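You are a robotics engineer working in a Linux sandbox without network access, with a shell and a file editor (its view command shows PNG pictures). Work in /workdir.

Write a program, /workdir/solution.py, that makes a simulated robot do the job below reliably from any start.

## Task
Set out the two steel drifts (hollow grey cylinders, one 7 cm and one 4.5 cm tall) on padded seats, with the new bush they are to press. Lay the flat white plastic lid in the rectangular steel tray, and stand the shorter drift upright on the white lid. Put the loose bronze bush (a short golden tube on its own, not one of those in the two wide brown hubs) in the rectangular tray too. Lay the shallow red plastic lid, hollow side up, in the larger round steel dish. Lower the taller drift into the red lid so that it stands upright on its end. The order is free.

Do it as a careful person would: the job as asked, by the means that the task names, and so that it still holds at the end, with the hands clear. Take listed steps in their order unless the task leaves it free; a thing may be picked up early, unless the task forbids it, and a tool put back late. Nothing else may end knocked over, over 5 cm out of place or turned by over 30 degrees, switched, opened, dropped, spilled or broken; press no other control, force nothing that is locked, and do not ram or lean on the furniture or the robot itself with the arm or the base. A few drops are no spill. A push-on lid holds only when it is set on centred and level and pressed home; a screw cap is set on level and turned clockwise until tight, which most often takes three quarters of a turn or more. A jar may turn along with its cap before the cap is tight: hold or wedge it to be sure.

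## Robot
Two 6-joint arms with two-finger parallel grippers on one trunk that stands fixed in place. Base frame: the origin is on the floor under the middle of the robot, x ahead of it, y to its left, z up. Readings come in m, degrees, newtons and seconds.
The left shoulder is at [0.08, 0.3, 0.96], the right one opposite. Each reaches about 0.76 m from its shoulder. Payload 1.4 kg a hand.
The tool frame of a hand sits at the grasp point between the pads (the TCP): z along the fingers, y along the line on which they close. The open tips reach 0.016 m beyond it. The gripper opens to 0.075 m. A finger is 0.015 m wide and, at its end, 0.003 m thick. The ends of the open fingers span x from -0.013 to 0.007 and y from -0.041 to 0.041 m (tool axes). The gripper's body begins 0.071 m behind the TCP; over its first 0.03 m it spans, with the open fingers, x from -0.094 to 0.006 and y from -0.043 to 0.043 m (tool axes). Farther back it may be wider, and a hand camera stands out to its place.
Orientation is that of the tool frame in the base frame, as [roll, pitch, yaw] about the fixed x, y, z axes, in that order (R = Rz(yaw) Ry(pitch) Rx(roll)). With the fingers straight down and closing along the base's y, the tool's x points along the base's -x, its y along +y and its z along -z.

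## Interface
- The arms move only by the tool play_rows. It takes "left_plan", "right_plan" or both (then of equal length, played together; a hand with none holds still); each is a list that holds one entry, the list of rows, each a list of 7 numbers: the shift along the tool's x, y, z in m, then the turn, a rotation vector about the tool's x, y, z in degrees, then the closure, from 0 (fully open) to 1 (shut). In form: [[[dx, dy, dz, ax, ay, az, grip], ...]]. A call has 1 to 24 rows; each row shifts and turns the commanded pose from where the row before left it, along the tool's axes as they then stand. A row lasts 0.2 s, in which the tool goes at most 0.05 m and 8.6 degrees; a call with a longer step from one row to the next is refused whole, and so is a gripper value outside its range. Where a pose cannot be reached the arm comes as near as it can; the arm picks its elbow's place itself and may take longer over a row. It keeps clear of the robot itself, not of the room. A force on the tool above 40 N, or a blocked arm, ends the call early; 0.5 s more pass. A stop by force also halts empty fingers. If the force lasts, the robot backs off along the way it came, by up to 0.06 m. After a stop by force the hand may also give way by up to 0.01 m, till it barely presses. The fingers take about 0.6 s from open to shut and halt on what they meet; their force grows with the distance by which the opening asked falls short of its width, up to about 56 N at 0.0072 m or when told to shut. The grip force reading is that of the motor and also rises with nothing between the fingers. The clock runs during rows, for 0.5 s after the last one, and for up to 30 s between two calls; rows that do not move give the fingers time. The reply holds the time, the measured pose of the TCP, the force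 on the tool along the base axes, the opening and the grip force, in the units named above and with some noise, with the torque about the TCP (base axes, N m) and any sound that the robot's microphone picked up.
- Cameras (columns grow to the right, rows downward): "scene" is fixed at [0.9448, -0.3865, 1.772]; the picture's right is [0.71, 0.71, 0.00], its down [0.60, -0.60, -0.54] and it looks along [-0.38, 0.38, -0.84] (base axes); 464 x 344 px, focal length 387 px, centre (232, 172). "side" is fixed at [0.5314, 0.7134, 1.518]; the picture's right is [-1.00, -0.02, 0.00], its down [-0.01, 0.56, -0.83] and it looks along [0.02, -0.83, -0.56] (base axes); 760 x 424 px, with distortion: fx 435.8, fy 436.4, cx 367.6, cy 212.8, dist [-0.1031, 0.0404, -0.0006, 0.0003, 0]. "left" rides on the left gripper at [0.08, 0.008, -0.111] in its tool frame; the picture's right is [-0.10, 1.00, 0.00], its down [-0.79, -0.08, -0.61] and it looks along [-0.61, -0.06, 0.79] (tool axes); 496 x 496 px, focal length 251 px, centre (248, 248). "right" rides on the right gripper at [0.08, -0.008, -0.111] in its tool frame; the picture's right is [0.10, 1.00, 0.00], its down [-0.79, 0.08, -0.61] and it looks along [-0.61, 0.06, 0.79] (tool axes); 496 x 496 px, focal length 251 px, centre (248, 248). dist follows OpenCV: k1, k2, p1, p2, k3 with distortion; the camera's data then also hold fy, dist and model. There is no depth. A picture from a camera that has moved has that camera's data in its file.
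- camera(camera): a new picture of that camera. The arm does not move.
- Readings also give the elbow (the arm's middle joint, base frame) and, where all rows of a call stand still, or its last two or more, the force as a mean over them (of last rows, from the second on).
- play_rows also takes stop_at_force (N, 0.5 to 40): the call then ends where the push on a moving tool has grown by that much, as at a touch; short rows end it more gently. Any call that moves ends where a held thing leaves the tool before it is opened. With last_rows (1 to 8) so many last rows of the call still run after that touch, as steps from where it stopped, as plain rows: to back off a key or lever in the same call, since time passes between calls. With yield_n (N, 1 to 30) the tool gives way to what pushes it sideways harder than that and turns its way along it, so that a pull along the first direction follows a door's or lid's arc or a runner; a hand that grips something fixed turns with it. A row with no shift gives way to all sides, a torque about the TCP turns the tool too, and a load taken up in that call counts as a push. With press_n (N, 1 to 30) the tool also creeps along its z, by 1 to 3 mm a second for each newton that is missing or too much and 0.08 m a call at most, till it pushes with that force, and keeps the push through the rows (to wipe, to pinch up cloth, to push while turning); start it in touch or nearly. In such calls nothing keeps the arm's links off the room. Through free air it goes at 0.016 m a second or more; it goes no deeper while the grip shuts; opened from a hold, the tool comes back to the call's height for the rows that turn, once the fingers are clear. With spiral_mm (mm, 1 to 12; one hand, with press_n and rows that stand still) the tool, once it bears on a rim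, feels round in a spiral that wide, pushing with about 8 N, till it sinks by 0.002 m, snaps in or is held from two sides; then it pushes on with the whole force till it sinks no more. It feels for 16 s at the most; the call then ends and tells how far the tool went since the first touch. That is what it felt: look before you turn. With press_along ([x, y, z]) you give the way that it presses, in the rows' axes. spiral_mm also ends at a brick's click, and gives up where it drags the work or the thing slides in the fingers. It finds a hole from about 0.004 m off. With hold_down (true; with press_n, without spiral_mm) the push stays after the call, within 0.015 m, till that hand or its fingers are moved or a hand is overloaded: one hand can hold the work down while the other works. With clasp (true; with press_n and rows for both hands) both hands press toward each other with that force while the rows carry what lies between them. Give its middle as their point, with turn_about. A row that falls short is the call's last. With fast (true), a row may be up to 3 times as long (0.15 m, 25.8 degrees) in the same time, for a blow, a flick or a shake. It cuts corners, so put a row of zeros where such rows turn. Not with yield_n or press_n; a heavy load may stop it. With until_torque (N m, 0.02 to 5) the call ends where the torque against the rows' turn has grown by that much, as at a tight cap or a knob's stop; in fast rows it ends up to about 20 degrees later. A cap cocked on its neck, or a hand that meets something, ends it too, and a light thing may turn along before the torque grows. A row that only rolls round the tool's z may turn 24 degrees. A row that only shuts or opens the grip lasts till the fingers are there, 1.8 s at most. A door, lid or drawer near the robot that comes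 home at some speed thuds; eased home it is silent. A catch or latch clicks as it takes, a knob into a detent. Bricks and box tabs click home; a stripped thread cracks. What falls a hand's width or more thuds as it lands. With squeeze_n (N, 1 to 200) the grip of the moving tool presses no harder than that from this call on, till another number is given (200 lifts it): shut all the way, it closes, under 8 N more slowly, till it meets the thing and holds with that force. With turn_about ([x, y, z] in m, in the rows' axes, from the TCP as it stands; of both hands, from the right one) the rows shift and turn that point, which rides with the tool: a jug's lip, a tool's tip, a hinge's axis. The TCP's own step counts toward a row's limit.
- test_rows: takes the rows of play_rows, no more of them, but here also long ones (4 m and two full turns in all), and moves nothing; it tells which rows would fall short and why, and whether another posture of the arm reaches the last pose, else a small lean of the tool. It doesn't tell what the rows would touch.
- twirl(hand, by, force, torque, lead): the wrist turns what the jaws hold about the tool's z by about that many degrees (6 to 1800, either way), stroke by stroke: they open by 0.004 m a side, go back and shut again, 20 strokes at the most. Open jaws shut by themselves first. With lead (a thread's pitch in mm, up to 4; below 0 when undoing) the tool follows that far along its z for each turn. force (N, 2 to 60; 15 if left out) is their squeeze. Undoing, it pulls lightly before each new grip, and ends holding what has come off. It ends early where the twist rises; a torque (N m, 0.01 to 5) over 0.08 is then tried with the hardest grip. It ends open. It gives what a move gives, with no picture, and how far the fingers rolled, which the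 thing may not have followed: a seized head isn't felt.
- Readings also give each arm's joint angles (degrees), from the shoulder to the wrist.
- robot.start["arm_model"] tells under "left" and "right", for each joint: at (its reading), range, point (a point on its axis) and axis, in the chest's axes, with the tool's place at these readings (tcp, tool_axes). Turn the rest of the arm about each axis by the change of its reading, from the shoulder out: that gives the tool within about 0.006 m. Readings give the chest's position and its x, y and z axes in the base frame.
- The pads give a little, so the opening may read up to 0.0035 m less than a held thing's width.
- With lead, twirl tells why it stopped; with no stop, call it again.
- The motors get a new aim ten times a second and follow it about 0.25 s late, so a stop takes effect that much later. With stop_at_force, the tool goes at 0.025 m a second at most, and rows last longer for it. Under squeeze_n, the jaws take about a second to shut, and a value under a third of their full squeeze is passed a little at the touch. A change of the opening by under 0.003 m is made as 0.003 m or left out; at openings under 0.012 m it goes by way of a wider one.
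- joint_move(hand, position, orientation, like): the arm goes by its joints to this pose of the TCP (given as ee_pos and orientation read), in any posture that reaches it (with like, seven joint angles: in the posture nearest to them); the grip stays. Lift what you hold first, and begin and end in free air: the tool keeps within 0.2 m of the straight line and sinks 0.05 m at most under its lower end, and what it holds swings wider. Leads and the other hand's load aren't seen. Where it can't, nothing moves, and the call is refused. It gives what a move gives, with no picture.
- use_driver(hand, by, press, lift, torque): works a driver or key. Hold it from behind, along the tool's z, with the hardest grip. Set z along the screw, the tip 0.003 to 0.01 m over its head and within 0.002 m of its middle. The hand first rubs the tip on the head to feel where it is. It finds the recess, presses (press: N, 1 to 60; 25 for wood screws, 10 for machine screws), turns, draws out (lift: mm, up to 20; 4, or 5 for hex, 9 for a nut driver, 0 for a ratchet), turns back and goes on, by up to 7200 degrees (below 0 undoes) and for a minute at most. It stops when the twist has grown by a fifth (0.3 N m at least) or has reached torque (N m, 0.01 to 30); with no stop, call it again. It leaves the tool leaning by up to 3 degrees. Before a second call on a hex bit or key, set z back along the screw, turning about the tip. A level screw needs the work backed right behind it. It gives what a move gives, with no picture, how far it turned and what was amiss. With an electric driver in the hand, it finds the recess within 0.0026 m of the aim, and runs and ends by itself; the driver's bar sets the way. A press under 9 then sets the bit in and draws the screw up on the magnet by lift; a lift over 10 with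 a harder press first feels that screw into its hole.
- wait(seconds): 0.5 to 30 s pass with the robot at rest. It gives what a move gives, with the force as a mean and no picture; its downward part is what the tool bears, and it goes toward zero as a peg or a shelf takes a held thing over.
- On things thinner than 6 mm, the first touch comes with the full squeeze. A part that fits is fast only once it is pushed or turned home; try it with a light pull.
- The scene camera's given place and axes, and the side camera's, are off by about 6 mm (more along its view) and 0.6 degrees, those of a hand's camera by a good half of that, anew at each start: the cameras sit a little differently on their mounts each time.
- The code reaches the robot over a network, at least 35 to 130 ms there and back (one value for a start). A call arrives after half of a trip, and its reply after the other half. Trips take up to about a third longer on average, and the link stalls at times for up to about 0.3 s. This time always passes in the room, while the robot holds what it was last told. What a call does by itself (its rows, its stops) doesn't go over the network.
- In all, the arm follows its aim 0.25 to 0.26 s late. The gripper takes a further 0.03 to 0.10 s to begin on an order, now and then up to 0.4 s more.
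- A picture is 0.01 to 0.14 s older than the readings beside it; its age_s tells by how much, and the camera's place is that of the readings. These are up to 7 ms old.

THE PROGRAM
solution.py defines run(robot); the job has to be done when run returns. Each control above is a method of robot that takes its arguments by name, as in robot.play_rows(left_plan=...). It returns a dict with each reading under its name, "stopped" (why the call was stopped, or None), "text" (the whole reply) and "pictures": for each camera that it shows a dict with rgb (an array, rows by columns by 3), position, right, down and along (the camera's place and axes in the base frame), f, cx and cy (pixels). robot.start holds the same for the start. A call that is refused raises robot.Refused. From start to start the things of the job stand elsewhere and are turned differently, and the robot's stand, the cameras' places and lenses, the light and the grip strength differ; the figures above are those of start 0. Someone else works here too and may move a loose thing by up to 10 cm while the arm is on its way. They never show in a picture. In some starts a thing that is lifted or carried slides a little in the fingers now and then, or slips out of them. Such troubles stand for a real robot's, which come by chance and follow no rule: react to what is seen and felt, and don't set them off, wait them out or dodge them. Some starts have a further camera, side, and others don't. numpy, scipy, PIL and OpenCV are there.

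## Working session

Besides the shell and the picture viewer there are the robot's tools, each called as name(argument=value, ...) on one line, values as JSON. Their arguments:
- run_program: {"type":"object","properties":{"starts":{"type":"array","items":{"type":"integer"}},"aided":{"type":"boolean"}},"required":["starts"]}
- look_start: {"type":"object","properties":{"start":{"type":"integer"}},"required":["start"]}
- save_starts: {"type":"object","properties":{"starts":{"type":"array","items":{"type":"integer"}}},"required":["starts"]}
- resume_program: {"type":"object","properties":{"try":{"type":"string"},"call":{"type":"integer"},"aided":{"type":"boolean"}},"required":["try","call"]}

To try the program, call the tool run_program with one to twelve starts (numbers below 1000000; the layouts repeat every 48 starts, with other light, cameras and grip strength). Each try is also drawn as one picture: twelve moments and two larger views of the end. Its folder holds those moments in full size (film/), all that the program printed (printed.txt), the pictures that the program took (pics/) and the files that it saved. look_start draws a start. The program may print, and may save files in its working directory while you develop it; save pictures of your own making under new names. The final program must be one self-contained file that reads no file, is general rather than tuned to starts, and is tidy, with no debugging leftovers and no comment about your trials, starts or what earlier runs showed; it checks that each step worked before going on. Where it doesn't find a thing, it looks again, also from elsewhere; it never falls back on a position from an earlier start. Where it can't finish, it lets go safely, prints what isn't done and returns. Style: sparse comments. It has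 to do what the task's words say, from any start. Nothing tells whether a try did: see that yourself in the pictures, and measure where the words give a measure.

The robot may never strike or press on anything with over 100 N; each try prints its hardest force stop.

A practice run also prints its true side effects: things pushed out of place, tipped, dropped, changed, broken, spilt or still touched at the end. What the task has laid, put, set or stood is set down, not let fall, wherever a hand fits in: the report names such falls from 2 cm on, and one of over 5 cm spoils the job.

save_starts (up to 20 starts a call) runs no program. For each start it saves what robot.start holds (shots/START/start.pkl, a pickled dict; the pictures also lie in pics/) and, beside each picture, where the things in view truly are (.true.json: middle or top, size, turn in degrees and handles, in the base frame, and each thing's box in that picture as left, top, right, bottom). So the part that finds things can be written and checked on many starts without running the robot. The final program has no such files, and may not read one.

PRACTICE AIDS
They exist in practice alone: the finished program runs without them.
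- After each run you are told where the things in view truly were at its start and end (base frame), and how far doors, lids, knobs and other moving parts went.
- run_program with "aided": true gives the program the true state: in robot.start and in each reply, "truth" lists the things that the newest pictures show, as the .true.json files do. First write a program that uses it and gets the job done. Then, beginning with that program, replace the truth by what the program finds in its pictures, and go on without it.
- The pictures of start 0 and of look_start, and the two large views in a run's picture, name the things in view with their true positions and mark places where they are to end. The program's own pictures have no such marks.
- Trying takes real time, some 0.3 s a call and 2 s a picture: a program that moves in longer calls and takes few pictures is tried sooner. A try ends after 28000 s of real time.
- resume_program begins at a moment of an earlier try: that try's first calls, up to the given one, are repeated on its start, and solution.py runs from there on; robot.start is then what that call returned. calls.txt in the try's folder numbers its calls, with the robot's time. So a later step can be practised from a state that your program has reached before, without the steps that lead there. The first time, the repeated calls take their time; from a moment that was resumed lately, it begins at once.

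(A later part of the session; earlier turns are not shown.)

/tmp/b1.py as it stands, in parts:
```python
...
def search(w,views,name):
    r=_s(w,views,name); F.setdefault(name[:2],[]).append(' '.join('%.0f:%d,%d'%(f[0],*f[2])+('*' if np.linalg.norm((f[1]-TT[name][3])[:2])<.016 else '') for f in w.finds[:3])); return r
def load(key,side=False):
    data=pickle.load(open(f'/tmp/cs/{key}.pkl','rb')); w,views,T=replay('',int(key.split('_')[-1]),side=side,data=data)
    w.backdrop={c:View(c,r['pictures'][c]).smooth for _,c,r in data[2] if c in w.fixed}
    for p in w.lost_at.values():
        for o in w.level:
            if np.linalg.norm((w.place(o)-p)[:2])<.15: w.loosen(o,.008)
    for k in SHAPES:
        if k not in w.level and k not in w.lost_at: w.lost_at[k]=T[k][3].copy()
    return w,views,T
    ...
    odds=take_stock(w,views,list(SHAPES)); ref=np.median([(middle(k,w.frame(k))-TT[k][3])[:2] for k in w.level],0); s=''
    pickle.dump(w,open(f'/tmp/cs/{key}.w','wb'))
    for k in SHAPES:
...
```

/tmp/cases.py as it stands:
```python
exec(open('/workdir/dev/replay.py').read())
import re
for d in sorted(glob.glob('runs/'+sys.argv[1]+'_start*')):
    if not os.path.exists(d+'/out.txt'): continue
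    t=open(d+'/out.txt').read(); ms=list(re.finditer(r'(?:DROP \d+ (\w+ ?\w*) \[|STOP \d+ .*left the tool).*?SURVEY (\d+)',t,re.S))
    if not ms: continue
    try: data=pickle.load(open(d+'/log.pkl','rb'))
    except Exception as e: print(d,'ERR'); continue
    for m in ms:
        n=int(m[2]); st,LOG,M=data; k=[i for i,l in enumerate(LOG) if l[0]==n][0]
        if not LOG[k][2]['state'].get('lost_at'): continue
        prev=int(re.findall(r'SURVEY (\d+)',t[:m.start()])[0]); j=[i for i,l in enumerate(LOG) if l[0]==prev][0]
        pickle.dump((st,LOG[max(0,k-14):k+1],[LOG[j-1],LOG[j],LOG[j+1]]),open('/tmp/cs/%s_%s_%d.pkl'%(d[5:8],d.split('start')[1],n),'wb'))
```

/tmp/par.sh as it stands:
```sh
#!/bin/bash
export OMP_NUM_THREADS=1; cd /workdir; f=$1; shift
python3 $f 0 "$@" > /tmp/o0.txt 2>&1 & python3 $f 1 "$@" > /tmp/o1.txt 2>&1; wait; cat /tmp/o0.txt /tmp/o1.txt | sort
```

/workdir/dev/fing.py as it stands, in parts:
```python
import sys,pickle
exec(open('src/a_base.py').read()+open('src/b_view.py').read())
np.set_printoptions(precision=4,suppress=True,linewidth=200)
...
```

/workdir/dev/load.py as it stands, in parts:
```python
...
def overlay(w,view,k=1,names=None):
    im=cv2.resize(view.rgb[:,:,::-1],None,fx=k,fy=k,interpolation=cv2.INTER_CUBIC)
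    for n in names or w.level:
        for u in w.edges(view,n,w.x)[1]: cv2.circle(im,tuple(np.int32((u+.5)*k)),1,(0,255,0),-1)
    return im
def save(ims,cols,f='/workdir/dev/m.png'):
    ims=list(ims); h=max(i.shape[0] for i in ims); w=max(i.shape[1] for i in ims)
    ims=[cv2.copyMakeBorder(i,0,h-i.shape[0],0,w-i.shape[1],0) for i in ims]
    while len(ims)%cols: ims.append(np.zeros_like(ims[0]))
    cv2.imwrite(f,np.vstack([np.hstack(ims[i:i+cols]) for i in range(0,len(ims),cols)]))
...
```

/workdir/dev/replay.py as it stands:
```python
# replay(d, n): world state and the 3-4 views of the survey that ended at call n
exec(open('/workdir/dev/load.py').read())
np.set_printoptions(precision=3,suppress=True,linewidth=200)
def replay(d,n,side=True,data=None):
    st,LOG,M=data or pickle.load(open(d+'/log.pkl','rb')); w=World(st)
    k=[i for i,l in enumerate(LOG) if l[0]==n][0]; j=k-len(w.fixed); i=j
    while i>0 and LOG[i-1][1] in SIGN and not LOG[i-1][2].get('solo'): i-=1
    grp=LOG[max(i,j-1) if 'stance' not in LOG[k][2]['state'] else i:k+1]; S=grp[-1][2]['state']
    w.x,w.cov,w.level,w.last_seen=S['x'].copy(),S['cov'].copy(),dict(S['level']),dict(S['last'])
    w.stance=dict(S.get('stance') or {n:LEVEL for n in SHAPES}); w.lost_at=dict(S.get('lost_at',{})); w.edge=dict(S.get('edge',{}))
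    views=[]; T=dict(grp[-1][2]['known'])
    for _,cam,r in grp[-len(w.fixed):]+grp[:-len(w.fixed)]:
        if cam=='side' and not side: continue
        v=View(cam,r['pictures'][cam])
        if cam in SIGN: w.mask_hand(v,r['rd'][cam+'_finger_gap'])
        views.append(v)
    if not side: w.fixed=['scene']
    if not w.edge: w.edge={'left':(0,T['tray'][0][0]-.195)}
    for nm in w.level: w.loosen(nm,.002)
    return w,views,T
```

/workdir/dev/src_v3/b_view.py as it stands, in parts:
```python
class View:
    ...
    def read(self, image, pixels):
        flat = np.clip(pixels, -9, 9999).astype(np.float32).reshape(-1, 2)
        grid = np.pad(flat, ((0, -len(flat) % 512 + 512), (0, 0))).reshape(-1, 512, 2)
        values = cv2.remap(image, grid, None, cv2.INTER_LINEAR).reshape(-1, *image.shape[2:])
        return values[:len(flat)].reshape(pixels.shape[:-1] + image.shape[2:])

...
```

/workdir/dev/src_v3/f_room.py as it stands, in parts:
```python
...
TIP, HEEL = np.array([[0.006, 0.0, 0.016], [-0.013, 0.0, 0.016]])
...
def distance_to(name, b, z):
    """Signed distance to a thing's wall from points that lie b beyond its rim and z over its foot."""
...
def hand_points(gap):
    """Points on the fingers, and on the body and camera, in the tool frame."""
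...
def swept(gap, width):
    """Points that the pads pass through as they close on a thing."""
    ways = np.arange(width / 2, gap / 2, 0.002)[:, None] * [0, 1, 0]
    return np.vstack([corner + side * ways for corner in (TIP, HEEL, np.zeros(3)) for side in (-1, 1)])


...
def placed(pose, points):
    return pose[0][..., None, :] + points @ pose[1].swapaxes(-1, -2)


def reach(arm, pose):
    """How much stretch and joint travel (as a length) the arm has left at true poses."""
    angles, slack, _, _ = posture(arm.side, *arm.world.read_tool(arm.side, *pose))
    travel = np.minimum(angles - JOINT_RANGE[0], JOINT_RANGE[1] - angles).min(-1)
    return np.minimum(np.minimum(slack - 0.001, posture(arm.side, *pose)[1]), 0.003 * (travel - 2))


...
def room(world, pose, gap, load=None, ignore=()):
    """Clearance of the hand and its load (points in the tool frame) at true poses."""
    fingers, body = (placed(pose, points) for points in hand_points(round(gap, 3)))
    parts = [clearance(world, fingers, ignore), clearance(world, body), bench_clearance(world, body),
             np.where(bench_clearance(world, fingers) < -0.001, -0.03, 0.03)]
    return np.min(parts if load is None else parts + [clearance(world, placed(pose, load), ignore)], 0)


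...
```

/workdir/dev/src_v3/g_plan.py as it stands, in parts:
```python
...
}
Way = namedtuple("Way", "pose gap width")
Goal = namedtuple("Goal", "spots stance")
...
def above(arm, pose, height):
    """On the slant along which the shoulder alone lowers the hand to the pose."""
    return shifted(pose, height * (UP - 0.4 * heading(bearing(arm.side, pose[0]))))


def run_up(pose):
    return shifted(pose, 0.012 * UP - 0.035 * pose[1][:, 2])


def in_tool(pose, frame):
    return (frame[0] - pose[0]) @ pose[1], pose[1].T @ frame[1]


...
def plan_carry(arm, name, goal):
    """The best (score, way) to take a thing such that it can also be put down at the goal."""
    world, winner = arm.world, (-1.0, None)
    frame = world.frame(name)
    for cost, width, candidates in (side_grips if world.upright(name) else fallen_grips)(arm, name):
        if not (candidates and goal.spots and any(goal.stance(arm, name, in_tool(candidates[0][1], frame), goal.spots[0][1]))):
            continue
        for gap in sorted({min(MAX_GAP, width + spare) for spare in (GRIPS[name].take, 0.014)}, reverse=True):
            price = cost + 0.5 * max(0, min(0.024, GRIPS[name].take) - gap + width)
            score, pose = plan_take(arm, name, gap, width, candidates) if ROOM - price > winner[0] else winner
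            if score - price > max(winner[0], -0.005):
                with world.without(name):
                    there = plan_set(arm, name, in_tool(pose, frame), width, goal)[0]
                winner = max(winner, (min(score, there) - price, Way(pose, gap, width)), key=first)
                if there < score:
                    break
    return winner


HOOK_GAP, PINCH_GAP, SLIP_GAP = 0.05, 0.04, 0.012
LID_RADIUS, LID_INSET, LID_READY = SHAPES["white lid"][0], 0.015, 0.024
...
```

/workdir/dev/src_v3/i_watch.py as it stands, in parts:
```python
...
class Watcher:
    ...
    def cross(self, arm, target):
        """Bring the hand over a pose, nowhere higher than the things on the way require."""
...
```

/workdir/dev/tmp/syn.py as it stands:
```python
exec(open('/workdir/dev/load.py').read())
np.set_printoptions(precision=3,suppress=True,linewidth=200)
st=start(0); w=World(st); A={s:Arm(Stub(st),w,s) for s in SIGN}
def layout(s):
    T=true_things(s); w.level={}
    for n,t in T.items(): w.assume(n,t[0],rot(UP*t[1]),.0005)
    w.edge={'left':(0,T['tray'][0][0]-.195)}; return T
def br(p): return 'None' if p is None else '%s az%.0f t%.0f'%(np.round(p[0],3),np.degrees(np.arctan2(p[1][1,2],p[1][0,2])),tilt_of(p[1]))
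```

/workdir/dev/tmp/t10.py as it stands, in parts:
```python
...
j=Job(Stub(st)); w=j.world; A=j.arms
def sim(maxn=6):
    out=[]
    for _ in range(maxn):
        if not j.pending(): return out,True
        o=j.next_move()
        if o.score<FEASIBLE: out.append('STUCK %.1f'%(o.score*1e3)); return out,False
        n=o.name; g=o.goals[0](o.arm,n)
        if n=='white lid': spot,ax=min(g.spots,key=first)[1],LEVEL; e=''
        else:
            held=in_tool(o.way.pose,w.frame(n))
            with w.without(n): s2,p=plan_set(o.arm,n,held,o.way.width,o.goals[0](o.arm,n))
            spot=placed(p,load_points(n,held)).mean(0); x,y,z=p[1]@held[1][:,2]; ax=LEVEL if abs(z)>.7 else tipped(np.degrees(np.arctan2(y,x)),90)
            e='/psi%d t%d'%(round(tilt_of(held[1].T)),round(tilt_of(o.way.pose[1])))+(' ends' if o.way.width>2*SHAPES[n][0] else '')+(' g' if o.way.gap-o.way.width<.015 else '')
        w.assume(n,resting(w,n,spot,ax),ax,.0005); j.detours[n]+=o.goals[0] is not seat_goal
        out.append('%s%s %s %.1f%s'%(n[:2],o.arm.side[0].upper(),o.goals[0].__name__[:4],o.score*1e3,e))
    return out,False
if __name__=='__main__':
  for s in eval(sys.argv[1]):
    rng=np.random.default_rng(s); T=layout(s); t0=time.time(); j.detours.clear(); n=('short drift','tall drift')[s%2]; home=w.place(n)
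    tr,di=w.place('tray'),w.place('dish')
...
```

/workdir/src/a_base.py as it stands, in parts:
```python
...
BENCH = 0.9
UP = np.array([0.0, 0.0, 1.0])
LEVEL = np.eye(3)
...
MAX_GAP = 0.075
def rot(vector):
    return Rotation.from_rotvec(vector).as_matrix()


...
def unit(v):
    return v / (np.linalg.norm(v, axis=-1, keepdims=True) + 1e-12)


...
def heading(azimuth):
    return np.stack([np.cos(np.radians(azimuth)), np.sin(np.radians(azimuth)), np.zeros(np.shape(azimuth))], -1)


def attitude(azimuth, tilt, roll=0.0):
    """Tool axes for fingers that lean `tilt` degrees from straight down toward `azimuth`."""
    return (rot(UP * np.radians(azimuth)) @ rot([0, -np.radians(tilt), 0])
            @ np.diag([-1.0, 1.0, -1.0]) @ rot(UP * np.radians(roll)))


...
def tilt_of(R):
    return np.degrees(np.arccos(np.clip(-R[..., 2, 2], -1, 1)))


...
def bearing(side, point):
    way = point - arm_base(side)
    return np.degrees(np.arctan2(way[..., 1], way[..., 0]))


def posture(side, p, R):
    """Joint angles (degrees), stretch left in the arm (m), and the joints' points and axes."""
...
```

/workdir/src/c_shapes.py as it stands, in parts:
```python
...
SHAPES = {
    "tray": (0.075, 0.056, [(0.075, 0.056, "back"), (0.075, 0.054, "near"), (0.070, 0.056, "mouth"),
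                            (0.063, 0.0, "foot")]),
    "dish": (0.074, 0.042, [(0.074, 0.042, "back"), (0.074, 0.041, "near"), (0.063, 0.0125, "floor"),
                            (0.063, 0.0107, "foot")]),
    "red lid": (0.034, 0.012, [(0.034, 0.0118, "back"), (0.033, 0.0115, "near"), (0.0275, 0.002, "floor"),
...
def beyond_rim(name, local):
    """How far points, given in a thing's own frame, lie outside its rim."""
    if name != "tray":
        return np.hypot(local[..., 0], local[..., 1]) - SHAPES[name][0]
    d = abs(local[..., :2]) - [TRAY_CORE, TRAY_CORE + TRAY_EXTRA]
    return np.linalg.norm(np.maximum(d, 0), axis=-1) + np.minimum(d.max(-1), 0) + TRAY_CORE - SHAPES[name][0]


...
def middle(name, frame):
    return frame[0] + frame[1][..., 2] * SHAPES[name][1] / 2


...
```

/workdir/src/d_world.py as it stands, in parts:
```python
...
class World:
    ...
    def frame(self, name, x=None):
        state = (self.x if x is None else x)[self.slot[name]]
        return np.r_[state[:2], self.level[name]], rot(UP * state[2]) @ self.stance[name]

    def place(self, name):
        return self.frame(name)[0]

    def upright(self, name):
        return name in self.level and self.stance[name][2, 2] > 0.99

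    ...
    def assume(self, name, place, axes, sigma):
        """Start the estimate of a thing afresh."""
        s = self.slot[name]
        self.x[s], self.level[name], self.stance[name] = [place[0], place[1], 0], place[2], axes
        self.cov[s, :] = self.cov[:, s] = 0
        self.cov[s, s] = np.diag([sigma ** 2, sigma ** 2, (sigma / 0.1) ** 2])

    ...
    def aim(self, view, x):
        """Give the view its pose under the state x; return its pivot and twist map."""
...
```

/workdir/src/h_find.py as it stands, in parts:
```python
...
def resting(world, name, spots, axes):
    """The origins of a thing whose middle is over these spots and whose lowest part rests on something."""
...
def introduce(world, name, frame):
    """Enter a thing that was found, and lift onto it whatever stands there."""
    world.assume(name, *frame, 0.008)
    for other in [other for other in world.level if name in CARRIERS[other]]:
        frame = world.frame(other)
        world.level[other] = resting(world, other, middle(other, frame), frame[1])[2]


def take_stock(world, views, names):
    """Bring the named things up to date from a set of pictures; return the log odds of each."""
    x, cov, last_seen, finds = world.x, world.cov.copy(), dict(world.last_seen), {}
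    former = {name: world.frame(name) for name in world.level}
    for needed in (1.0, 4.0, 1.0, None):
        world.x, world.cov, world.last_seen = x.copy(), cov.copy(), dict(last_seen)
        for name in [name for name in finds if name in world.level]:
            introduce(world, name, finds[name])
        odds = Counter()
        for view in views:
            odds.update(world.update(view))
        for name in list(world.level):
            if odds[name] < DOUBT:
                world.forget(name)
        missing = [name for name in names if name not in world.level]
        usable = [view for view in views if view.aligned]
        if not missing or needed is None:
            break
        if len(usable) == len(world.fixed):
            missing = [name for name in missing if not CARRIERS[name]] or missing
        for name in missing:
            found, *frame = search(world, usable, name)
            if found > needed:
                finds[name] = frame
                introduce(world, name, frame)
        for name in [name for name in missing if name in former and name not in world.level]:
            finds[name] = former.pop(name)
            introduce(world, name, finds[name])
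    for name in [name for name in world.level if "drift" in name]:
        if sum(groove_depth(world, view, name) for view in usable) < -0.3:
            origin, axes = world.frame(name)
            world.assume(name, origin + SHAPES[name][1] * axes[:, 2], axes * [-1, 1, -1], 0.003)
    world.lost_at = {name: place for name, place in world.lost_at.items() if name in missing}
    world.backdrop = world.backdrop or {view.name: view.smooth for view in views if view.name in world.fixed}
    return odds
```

```bash
cat /tmp/r1.txt | cut -c1-300
```

```text
021_23_123 20s  sh(13 e2 z0 t0/0) 
021_23_153 9s  re(50 e2 z0 t0/0) 
021_23_225 73s  MISS-re ta(8 e5 z-0 t90/90) {'re': ['-1:0,0 -12:0,0 -13:0,0', '-3:0,0 -14:0,0 -14:0,0', '-3:0,0 -7:0,0 -10:0,0'], 'ta': ['5:0,90* 5:180,90* 1:0,0', '5:0,90* 3:180,90* 3:176,89*']}
021_23_92 6s  bu(39 e3 z-0 t90/90) 
021_25_307 73s  BAD-re(15 e556 z-14 t0/0) sh(19 e1 z-0 t90/90) ta(35 e1 z-2 t100/98) {'re': ['2:0,0 -10:0,0 -16:0,0*'], 'sh': ['19:84,90* 19:84,90* 18:264,90*'], 'ta': ['31:324,100* 31:324,100* 30:324,100*']}
021_25_91 5s  bu(7 e2 z0 t0/0) 
021_26_149 27s  sh(27 e0 z-0 t90/90) 
021_26_174 6s  re(39 e1 z0 t0/0) 
021_26_246 22s  BAD-ta(19 e10 z-0 t90/90) {'ta': ['28:292,90* 28:292,90* 24:112,90*']}
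021_26_86 6s  bu(56 e1 z0 t0/0) 
021_27_125 19s  BAD-bu(-0 e11 z-0 t90/90) sh(11 e3 z0 t0/0) {'sh': ['10:0,0* 1:0,180* 0:316,54']}
021_27_208 6s  re(42 e2 z0 t0/0) BAD-bu(7 e6 z-4 t0/90) {'re': ['38:0,0* 22:0,180* -6:0,0']}
021_27_279 38s  BAD-bu(7 e6 z-4 t0/90) ta(31 e1 z4 t60/59) {'re': ['-5:0,14* -5:0,0* -7:184,166*'], 'ta': ['22:156,60* 21:156,60* 19:160,57*']}
021_27_92 6s  BAD-bu(4 e6 z-4 t0/90) {'bu': ['4:0,0* 3:104,90* 3:104,90*']}
021_28_152 18s  sh(21 e2 z-0 t90/90) 
021_28_185 9s  re(34 e0 z0 t0/0) 
021_28_214 18s  ta(26 e2 z-0 t90/90) 
021_28_85 4s  bu(27 e2 z0 t0/0) 
021_29_108 7s  bu(11 e2 z0 t0/0) 
021_29_140 19s  sh(17 e1 z-0 t12/12) 
021_29_189 11s  re(38 e3 z0 t0/0) BAD-sh(10 e2 z-4 t0/12) {'re': ['37:0,0* 17:274,169* 17:90,11*']}
021_29_261 34s  BAD-re(6 e8 z9 t17/0) BAD-sh(9 e1 z-4 t0/12) ta(33 e1 z1 t54/56) {'re': ['1:0,17* 0:210,166* -2:30,14*'], 'ta': ['21:176,54* 21:156,57* 18:172,57*']}
021_30_150 20s  ta(27 e0 z0 t0/0) 
021_30_219 6s  bu(11 e5 z0 t0/0) 
021_30_253 18s  sh(15 e1 z-0 t90/90) 
021_30_79 6s  re(35 e2 z0 t0/0) 
021_31_104 7s  bu(31 e1 z0 t0/0) 
021_31_169 18s  sh(25 e1 z-0 t90/90) 
021_31_205 14s  re(21 e0 z0 t0/0) 
025_35_200 21s  ta(23 e1 z1 t68/69) 
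026_0_213 47s  BAD-re(3 e6 z-10 t0/161) sh(27 e2 z0 t0/0) BAD-ta(16 e7 z1 t90/90) {'re': ['2:0,0* -1:0,180* -5:0,0'], 'sh': ['19:0,0* 16:34,3* 16:342,3*'], 'ta': ['17:296,90* 17:296,90* 17:116,90*']}
026_10_122 18s  sh(30 e1 z0 t0/0) 
026_10_190 52s  sh(18 e2 z0 t0/0) ta(3 e1 z1 t90/90) 
026_12_127 28s  sh(28 e1 z1 t180/180) 
026_12_198 62s  BAD-sh(19 e1 z0 t0/180) ta(15 e1 z-0 t90/90) {'sh': ['17:0,0* 16:300,6* 15:282,6*'], 'ta': ['12:332,90* 12:332,90* 10:332,89*'], 're': ['18:0,0* 11:34,14* 9:0,180*']}
026_14_125 21s  sh(12 e2 z-0 t60/58) 
026_14_197 51s  sh(9 e2 z-0 t60/58) ta(17 e4 z-2 t100/104) 
026_20_127 31s  sh(23 e2 z0 t0/0) 
026_20_248 160s  wh(5 e2 z0 t0/0) sh(27 e4 z1 t3/0) MISS-ta {'wh': ['-3:0,0 -4:0,0* -4:180,54', '7:0,0* 4:60,5* 4:30,5*'], 'sh': ['20:72,3* 20:0,0* 18:128,3*'], 'ta': ['-1:48,112 -1:36,112 -2:0,90', '0:0,90 -1:0,90 -1:36,112', '-1:44,112 -1:48,112 -1:0,90']}
026_2_211 38s  sh(26 e0 z0 t0/0) ta(22 e1 z1 t80/80) 
026_36_141 24s  BAD-wh(7 e23 z-6 t0/7) sh(26 e1 z0 t0/0) {'sh': ['16:0,0* 14:86,3* 13:128,3*']}
026_36_210 54s  BAD-wh(17 e8 z3 t11/7) sh(20 e2 z0 t0/0) ta(31 e1 z0 t57/56) {'wh': ['14:274,11* 8:248,8* 7:270,8'], 'sh': ['11:0,0* 4:0,180* 3:180,60'], 'ta': ['19:180,57* 19:180,57* 17:180,54*']}
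026_6_129 32s  ta(17 e1 z2 t77/80) 
026_8_125 21s  sh(15 e2 z0 t0/0) 
026_8_195 58s  BAD-wh(10 e6 z0 t0/0) sh(7 e6 z0 t0/0) ta(16 e2 z1 t80/81) {'re': ['-3:0,0* -3:0,0 -9:0,180*'], 'sh': ['8:0,0* 6:244,3* 5:78,3*'], 'ta': ['16:16,80* 15:16,80* 14:20,77*']}
026_9_132 70s  MISS-ta {'ta': ['3:16,90* 3:196,90* 1:312,90', '4:16,90* 3:196,90* 3:196,90*', '3:16,90* 3:196,90* 1:312,90']}
026_9_169 44s  BAD-tr(17 e8 z0 t0/0) sh(22 e4 z1 t12/11) ta(4 e2 z-0 t90/90) {'sh': ['14:102,12* 14:124,9* 13:72,9*'], 'ta': ['4:200,90* 3:196,90* 2:152,90']}
```

```bash
cd /workdir; cat > /tmp/b2.py <<'E'
# planning benchmark on the worlds found by b1
exec(open('/tmp/t10.py').read().split("if __name__")[0])
KEYS='021_23_225 021_25_307 021_27_279 021_29_261 025_35_200 026_0_213 026_12_198 026_14_197 026_2_211 026_36_210 026_6_129 026_8_195 026_9_169 021_23_123 021_27_125 021_29_140 026_12_127 026_14_125 026_20_127 026_36_141 026_8_125'.split()
def world(key):
    v=pickle.load(open(f'/tmp/cs/{key}.w','rb')); w.level={}; w.x=v.x.copy(); w.cov=v.cov.copy(); w.level=dict(v.level); w.stance=dict(v.stance); w.edge=v.edge
    T=pickle.load(open(f'/tmp/cs/{key}.pkl','rb'))[1][-1][2]['known']; off=(w.place('dish')-T['dish'][0])*[1,1,0]
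    nm='tall drift' if KEYS.index(key)<13 else 'short drift'; tr,di=w.place('tray'),w.place('dish')
    if nm=='tall drift':
        r=T['red lid'][3]+off if np.linalg.norm((T['red lid'][3]-di)[:2])<.05 else None
        if r is not None: w.assume('red lid',resting(w,'red lid',r,LEVEL),LEVEL,.001)
        else: w.assume('red lid',np.array([tr[0]-.1,.33,BENCH]),LEVEL,.001)
        for k,p in (('white lid',tr+[.012,.027,0]),('bush',tr+[-.01,-.045,0]),('short drift',tr+[.01,.027,0])): w.assume(k,resting(w,k,p.copy(),LEVEL),LEVEL,.001)
    else:
        for k in ('red lid','tall drift'): w.assume(k,resting(w,k,di.copy(),LEVEL),LEVEL,.001)
    j.detours.clear(); j.dropped={nm}; return nm
_nm=j.next_move
def nm_():
    o=_nm(); j.dropped.discard(o.name); return o
j.next_move=nm_
if sys.argv[0].endswith('b2.py'):
  for key in (sys.argv[2:] or KEYS)[int(sys.argv[1])::2]:
    t0=time.time(); nm=world(key); f=w.frame(nm); c=middle(nm,f); a=f[1][:,2]; s='%s %s az%d t%d'%(nm[:2],np.round(c-w.place(('tray','dish')[nm[0]=='t']),3)[:2],np.degrees(np.arctan2(a[1],a[0])),np.degrees(np.arccos(a[2].clip(-1,1)))); x=w.place('tray')[0]
    out,ok=sim(); print(key,'OK ' if ok else 'BAD','%.2f'%x,s,' | '.join(out),'%.0fs'%(time.time()-t0),flush=True)
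E
/tmp/par.sh /tmp/b2.py; cat > /tmp/u13.py <<'E'
exec(open('/tmp/b1.py').read().split("if sys.argv[0]")[0])
w0,views,TT=load('021_25_307'); print(w0.lost_at); w=pickle.load(open('/tmp/cs/021_25_307.w','rb')); print(w.place('red lid')); ims=[]
for v in views[:1]+views[-3:]: w.aim(v,w.x); ims.append(overlay(w,v,1,['red lid']))
save(ims,4)
E
rm -f dev/m.png; python3 /tmp/u13.py
```

```text
021_23_123 BAD 0.67 sh [-0.044  0.057] az0 t0 STUCK -1000.0 3s
021_23_225 BAD 0.67 ta [-0.014  0.002] az0 t89 reL seat 0.1/psi70 t70 g | STUCK -105.9 18s
021_25_307 BAD 0.74 ta [ 0.017 -0.005] az-38 t100 STUCK -1000.0 4s
021_27_125 BAD 0.73 sh [-0.048  0.058] az0 t0 STUCK -1000.0 3s
021_27_279 OK  0.72 ta [-0.047  0.017] az152 t59 taL asid -3.8/psi30 t54 | taL seat 10.9/psi70 t70 7s
021_29_140 BAD 0.68 sh [-0.017  0.057] az128 t12 STUCK -1000.0 5s
021_29_261 OK  0.68 ta [-0.05   0.001] az176 t53 taL asid -2.0/psi20 t72 | taL seat 11.5/psi58 t58 10s
025_35_200 OK  0.68 ta [0.035 0.   ] az9 t68 taL turn -2.0/psi125 t58 | taL seat 12.0/psi73 t17 5s
026_0_213 BAD 0.74 ta [-0.029  0.015] az115 t90 reL seat -3.3/psi73 t73 g | STUCK -1000.0 25s
026_12_127 OK  0.73 sh [0.01  0.004] az0 t180 shR turn -2.0/psi120 t60 | shR seat 8.7/psi61 t35 2s
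026_12_198 BAD 0.74 ta [-0.014 -0.027] az-25 t89 STUCK -1000.0 5s
026_14_125 BAD 0.68 sh [-0.038  0.06 ] az148 t59 STUCK -1000.0 9s
026_14_197 BAD 0.68 ta [0.031 0.01 ] az0 t100 STUCK -149.3 5s
026_20_127 OK  0.68 sh [-0.018  0.039] az0 t0 shR seat 6.5/psi52 t52 g 1s
026_2_211 BAD 0.68 ta [-0.   -0.03] az-19 t80 STUCK -112.9 5s
026_36_141 OK  0.58 sh [-0.028  0.052] az0 t0 shR seat -2.4/psi46 t46 g 1s
026_36_210 OK  0.58 ta [-0.05   0.001] az-179 t56 taL asid -2.0/psi20 t46 | taL seat 12.0/psi49 t49 11s
026_6_129 BAD 0.74 ta [-0.013 -0.013] az-76 t77 STUCK -1000.0 4s
026_8_125 BAD 0.69 sh [-0.047 -0.032] az0 t0 STUCK -4.2 3s
026_8_195 OK  0.69 ta [ 0.009 -0.001] az16 t80 taL turn -2.0/psi125 t45 | taL seat 12.0/psi61 t29 6s
026_9_169 BAD 0.73 ta [-0.015  0.037] az-162 t89 STUCK -1000.0 5s
{'tall drift': array([0.707, 0.102, 1.057]), 'red lid': array([0.724, 0.101, 0.914]), 'short drift': array([ 0.634, -0.059,  1.043])}
[ 0.792 -0.473  0.9  ]
```

View /workdir/dev/m.png

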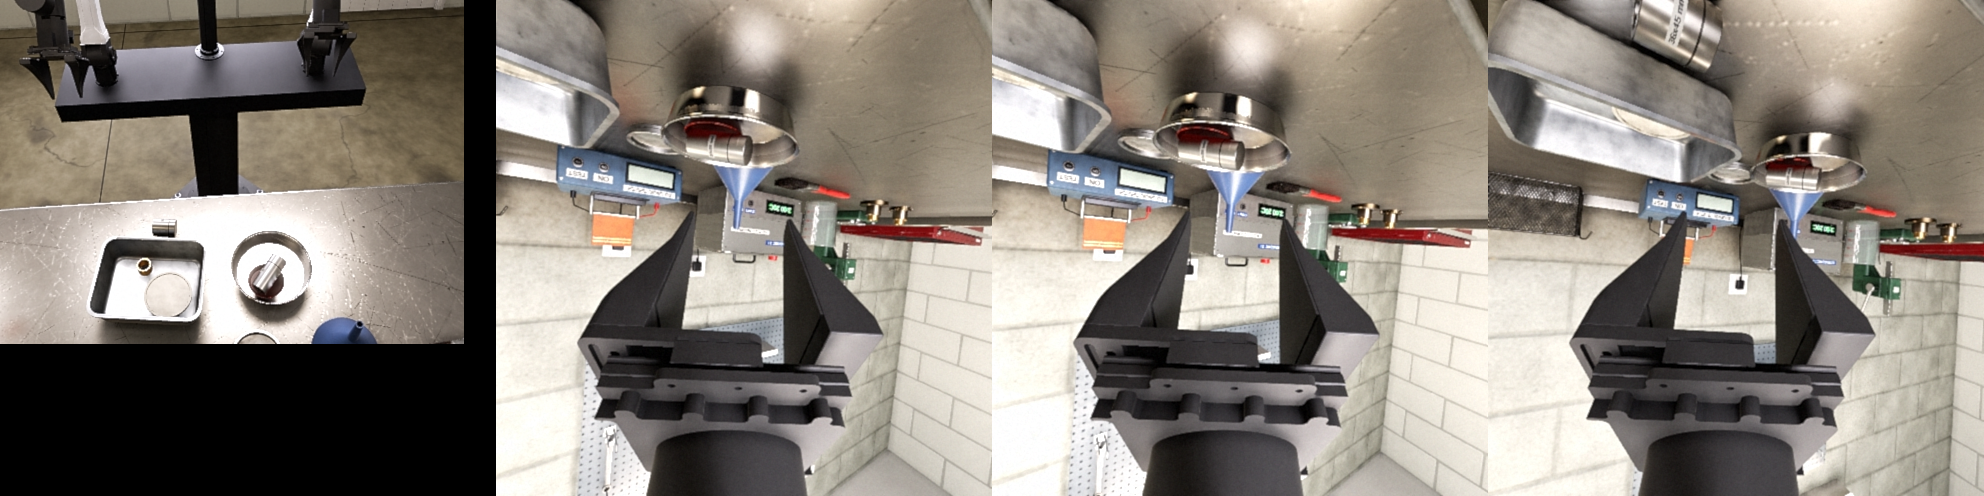

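```bash
cd /workdir
python3 - <<'E'
def sub(p,a,b):
    s=open(p).read(); assert s.count(a)==1,(p,a,s.count(a)); open(p,'w').write(s.replace(a,b))
p='src/h_find.py'
sub(p,'''    former = {name: world.frame(name) for name in world.level}
''','''    former, fallen = {name: world.frame(name) for name in world.level}, set(world.lost_at)
''')
sub(p,'''        for name in missing:
            found, *frame = search(world, usable, name)
            if found > needed:
                finds[name] = frame
                introduce(world, name, frame)
        for name in [name for name in missing if name in former and name not in world.level]:
            finds[name] = former.pop(name)
            introduce(world, name, finds[name])
''','''        # What a fallen thing may only be hiding gets a second look at its old place.
        hidden = [name for name in missing if name in former and fallen]
        for name in [name for name in missing if name not in hidden]:
            found, *frame = search(world, usable, name)
            if found > needed:
                finds[name] = frame
                introduce(world, name, frame)
        for name in hidden:
            finds[name] = former.pop(name)
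            introduce(world, name, finds[name])
''')
p='src/a_base.py'
sub(p,'''    return (rot(UP * np.radians(azimuth)) @ rot([0, -np.radians(tilt), 0])
            @ np.diag([-1.0, 1.0, -1.0]) @ rot(UP * np.radians(roll)))
''','''    azimuth, tilt, roll = (np.radians(angle)[..., None] for angle in (azimuth, tilt, roll))
    return rot(UP * azimuth) @ rot([0, -1, 0] * tilt) @ np.diag([-1.0, 1.0, -1.0]) @ rot(UP * roll)
''')
p='src/g_plan.py'
sub(p,'''Way = namedtuple("Way", "pose gap width")''','''Way = namedtuple("Way", "pose gap width entry")''')
sub(p,'''Way(pose, gap, width))''','''Way(pose, gap, width, run_up(pose)[0] - pose[0]))''')
sub(p,'''HOOK_GAP, PINCH_GAP, SLIP_GAP =''','''def bite(name, middles, axes):
    """How deep between the pads a drift lies, and how far from square to them, all in the tool frame."""
    radius, length, _ = SHAPES[name]
    skew = np.arcsin(np.clip(abs(axes[:, 1]), 0, 1))
    usable = np.maximum(0, length / 2 - 0.003 - radius * np.tan(skew))
    x, _, z = (middles + np.linspace(-usable, usable, 15)[..., None] * axes).T
    depth = np.min([TIP[2] - z, TIP[0] - x, x - HEEL[0], z + 0.015], 0)
    return np.sort(depth, 1)[:, -3], np.degrees(skew)


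def plan_extract(arm, name):
    """The best (score, way) to pick a drift out of a tight place; the jaws may turn it as they close."""
    world, rng, winner = arm.world, np.random.default_rng(0), (-1.0, None)
    (radius, length, _), frame = SHAPES[name], world.frame(name)
    centre = middle(name, frame)

    def judge(trials, gap):
        R = attitude(bearing(arm.side, centre) + trials[:, 0], trials[:, 1], trials[:, 2])
        pose = centre - np.einsum("kij,kj->ki", R, trials[:, 3:]), R
        depth, skew = bite(name, trials[:, 3:], frame[1][:, 2] @ R)
        endwise = (skew > 55) & (length < 0.05)
        cost = 0.5 * np.maximum(0, 0.006 - depth) + 2 * np.maximum(0, 0.002 - depth)
        cost += np.interp(np.where(endwise, 90 - skew, skew), [0, 25, 42, 90], [0, 0.001, 0.003, 0.05])
        margin = np.minimum(reach(arm, pose) + 0.001, 0.006)
        able = margin - cost > -0.015
        near = pose[0][able], R[able]
        fingers = (placed(near, hand_points(round(gap, 3))[0]) - frame[0]) @ frame[1]
        margin[able] = np.min([margin[able], room(world, near, gap, swept(gap, 2 * radius), [name]),
                               distance_to(name, beyond_rim(name, fingers), fingers[..., 2]).min(1)], 0)
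        return np.where(able, margin - cost, margin - cost - 0.03), pose, endwise

    spread = np.array([30, 15, 0 if world.upright(name) else 35, 0.012, 0.006, 0.012])
    for gap in np.linspace(2 * radius + 0.009, MAX_GAP, 4):
        trials = [0, 50, 0, 0, 0, 0.008] + spread * rng.normal(size=(4000, 6))
        for jitter in (0.3, 0.15, 0.08, 0.04):
            trials = trials[np.argsort(-judge(trials, gap)[0])[:30]]
            trials = np.vstack([trials] + [trials + jitter * spread * rng.normal(size=trials.shape) for _ in range(15)])
        scores, (p, R), endwise = judge(trials, gap)
        k = scores.argmax()
        way = Way((p[k], R[k]), gap, length if endwise[k] else 2 * radius, above(arm, (p[k], R[k]), 0.035)[0] - p[k])
        winner = max(winner, (scores[k], way), key=first)
    return winner


def squared(name, held, width):
    """A thing's frame in the tool frame once the jaws have centred it and turned it square."""
    radius, length, _ = SHAPES[name]
    axis = held[1][:, 2]
    aim = unit(axis * ([1, 0, 1] if width == 2 * radius else [0, 1, 0]))
    axes = rot(unit(np.cross(axis, aim)) * np.arccos(min(1, axis @ aim))) @ held[1]
    return middle(name, held) * [1, 0, 1] - axes[:, 2] * length / 2, axes


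HOOK_GAP, PINCH_GAP, SLIP_GAP =''')
E
cat > /tmp/u14.py <<'E'
exec(open('/tmp/b2.py').read().split("if sys.argv[0].endswith('b2")[0])
for key in (sys.argv[2:] or KEYS)[int(sys.argv[1])::2]:
    t0=time.time(); nm=world(key); f=w.frame(nm); c=middle(nm,f); a=f[1][:,2]; s='%s %s az%d t%d'%(nm[:2],np.round(c-w.place(('tray','dish')[nm[0]=='t']),3)[:2],np.degrees(np.arctan2(a[1],a[0])),np.degrees(np.arccos(a[2].clip(-1,1)))); x=w.place('tray')[0]; o=''
    for pull in (0,.04):
        con=('tray','dish')[nm[0]=='t']; mv=-pull*heading(bearing(('right','left')[nm[0]=='t'],w.place(con)))
        for k in [k for k in w.level if np.linalg.norm((w.place(k)-w.place(con))[:2])<.1]: w.x[w.slot[k]][:2]+=mv[:2]
        f=w.frame(nm); sc,way,arm=max(((*plan_extract(arm,nm),arm) for arm in A.values()),key=first); h=in_tool(way.pose,f); d,sk=bite(nm,middle(nm,h)[None],h[1][None,:,2])
        o+=' | %s %.1f gap%.0f t%.0f roll%.0f skew%.0f bite%.1f sl%.0f'%(arm.side[0],sc*1e3,way.gap*1e3,tilt_of(way.pose[1]),posture(arm.side,*way.pose)[0][5],sk[0],d[0]*1e3,reach(arm,way.pose)*1e3)
    print(key,'%.2f'%x,s,o,'%.0fs'%(time.time()-t0),flush=True)
E
/tmp/par.sh /tmp/u14.py
```

```text
021_23_123 0.67 sh [-0.044  0.057] az0 t0  | r 3.8 gap75 t47 roll-43 skew0 bite6.7 sl4 | r 4.1 gap75 t37 roll-50 skew0 bite7.2 sl5 6s
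021_23_225 0.67 ta [-0.014  0.002] az0 t89  | l 6.0 gap52 t52 roll-14 skew0 bite6.7 sl20 | l 6.0 gap52 t55 roll-13 skew0 bite6.7 sl51 4s
021_25_307 0.74 ta [ 0.017 -0.005] az-38 t100  | l 4.6 gap64 t64 roll14 skew1 bite3.3 sl10 | l 4.8 gap64 t51 roll-3 skew18 bite5.2 sl9 3s
021_27_125 0.73 sh [-0.048  0.058] az0 t0  | r 4.1 gap75 t57 roll-28 skew0 bite6.2 sl7 | r 6.0 gap75 t55 roll-41 skew0 bite6.9 sl14 5s
021_27_279 0.72 ta [-0.047  0.017] az152 t59  | l 6.0 gap75 t61 roll4 skew0 bite7.4 sl68 | l 6.0 gap75 t62 roll3 skew0 bite7.2 sl107 4s
021_29_140 0.68 sh [-0.017  0.057] az128 t12  | r 3.8 gap55 t60 roll-16 skew24 bite4.6 sl8 | r 4.0 gap65 t52 roll-20 skew21 bite5.9 sl23 6s
021_29_261 0.68 ta [-0.05   0.001] az176 t53  | l 6.0 gap52 t68 roll-10 skew0 bite7.3 sl124 | l 6.0 gap52 t32 roll-16 skew0 bite7.2 sl8 4s
025_35_200 0.68 ta [0.035 0.   ] az9 t68  | l 6.0 gap52 t64 roll-20 skew0 bite6.0 sl11 | l 6.0 gap64 t66 roll-20 skew0 bite6.0 sl57 3s
026_0_213 0.74 ta [-0.029  0.015] az115 t90  | l -1.0 gap41 t62 roll31 skew14 bite4.7 sl3 | l 3.2 gap52 t60 roll15 skew16 bite2.2 sl10 3s
026_12_127 0.73 sh [0.01  0.004] az0 t180  | r 6.0 gap65 t62 roll-3 skew0 bite6.6 sl6 | r 6.0 gap75 t59 roll-1 skew0 bite6.9 sl27 4s
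026_12_198 0.74 ta [-0.014 -0.027] az-25 t89  | l 1.0 gap41 t59 roll-6 skew4 bite2.3 sl12 | l 3.0 gap41 t56 roll4 skew1 bite3.5 sl16 3s
026_14_125 0.68 sh [-0.038  0.06 ] az148 t59  | l 2.2 gap75 t48 roll-40 skew16 bite7.0 sl2 | l 3.4 gap75 t44 roll-37 skew14 bite5.4 sl10 7s
026_14_197 0.68 ta [0.031 0.01 ] az0 t100  | l 6.0 gap52 t55 roll-21 skew0 bite6.6 sl19 | l 6.0 gap75 t54 roll-15 skew0 bite6.5 sl50 4s
026_20_127 0.68 sh [-0.018  0.039] az0 t0  | r 6.0 gap55 t47 roll8 skew0 bite7.4 sl26 | r 6.0 gap55 t41 roll12 skew0 bite7.2 sl44 5s
026_2_211 0.68 ta [-0.   -0.03] az-19 t80  | l 5.6 gap52 t51 roll-13 skew5 bite5.6 sl5 | l 5.7 gap52 t58 roll-11 skew1 bite5.5 sl65 4s
026_36_141 0.58 sh [-0.028  0.052] az0 t0  | r 6.0 gap55 t24 roll-17 skew0 bite6.8 sl5 | r 6.0 gap45 t15 roll20 skew0 bite6.7 sl8 8s
026_36_210 0.58 ta [-0.05   0.001] az-179 t56  | l 6.0 gap52 t33 roll-24 skew0 bite6.2 sl50 | r 6.0 gap75 t75 roll22 skew0 bite6.6 sl96 5s
026_6_129 0.74 ta [-0.013 -0.013] az-76 t77  | l 2.7 gap75 t66 roll20 skew30 bite3.7 sl6 | l 5.6 gap64 t58 roll47 skew5 bite5.7 sl6 3s
026_8_125 0.69 sh [-0.047 -0.032] az0 t0  | r 1.6 gap55 t45 roll19 skew0 bite2.8 sl4 | r 4.7 gap55 t35 roll21 skew0 bite4.1 sl5 6s
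026_8_195 0.69 ta [ 0.009 -0.001] az16 t80  | l 6.0 gap75 t60 roll-17 skew0 bite6.0 sl38 | l 6.0 gap75 t58 roll-18 skew0 bite6.1 sl68 4s
026_9_169 0.73 ta [-0.015  0.037] az-162 t89  | l 2.3 gap75 t52 roll-29 skew1 bite6.5 sl44 | l 2.7 gap75 t64 roll-33 skew14 bite6.1 sl96 4s
```

```bash
cd /workdir; ls; ls dev; wc -l src/*.py
```

```text
dev
pics
runs
shots
solution.py
src
start0
crop.py
dims.py
e1.py
e10.py
e11.py
e12.py
e2.py
e3.py
e4.py
e5.py
e6.py
e7.py
e8.py
e9.py
fing.py
fing2.py
fric.py
geo.py
kin.py
load.py
m.png
mk.sh
mont.py
pm.py
posefit.py
replay.py
src_v1
src_v2
src_v3
summ.py
t.py
tmp
tr.py
xl.py
xlib.py
   98 src/a_base.py
   82 src/b_view.py
  183 src/c_shapes.py
  298 src/d_world.py
   92 src/e_arm.py
  117 src/f_room.py
  367 src/g_plan.py
  191 src/h_find.py
  119 src/i_watch.py
  148 src/j_moves.py
  165 src/k_job.py
 1860 total
```

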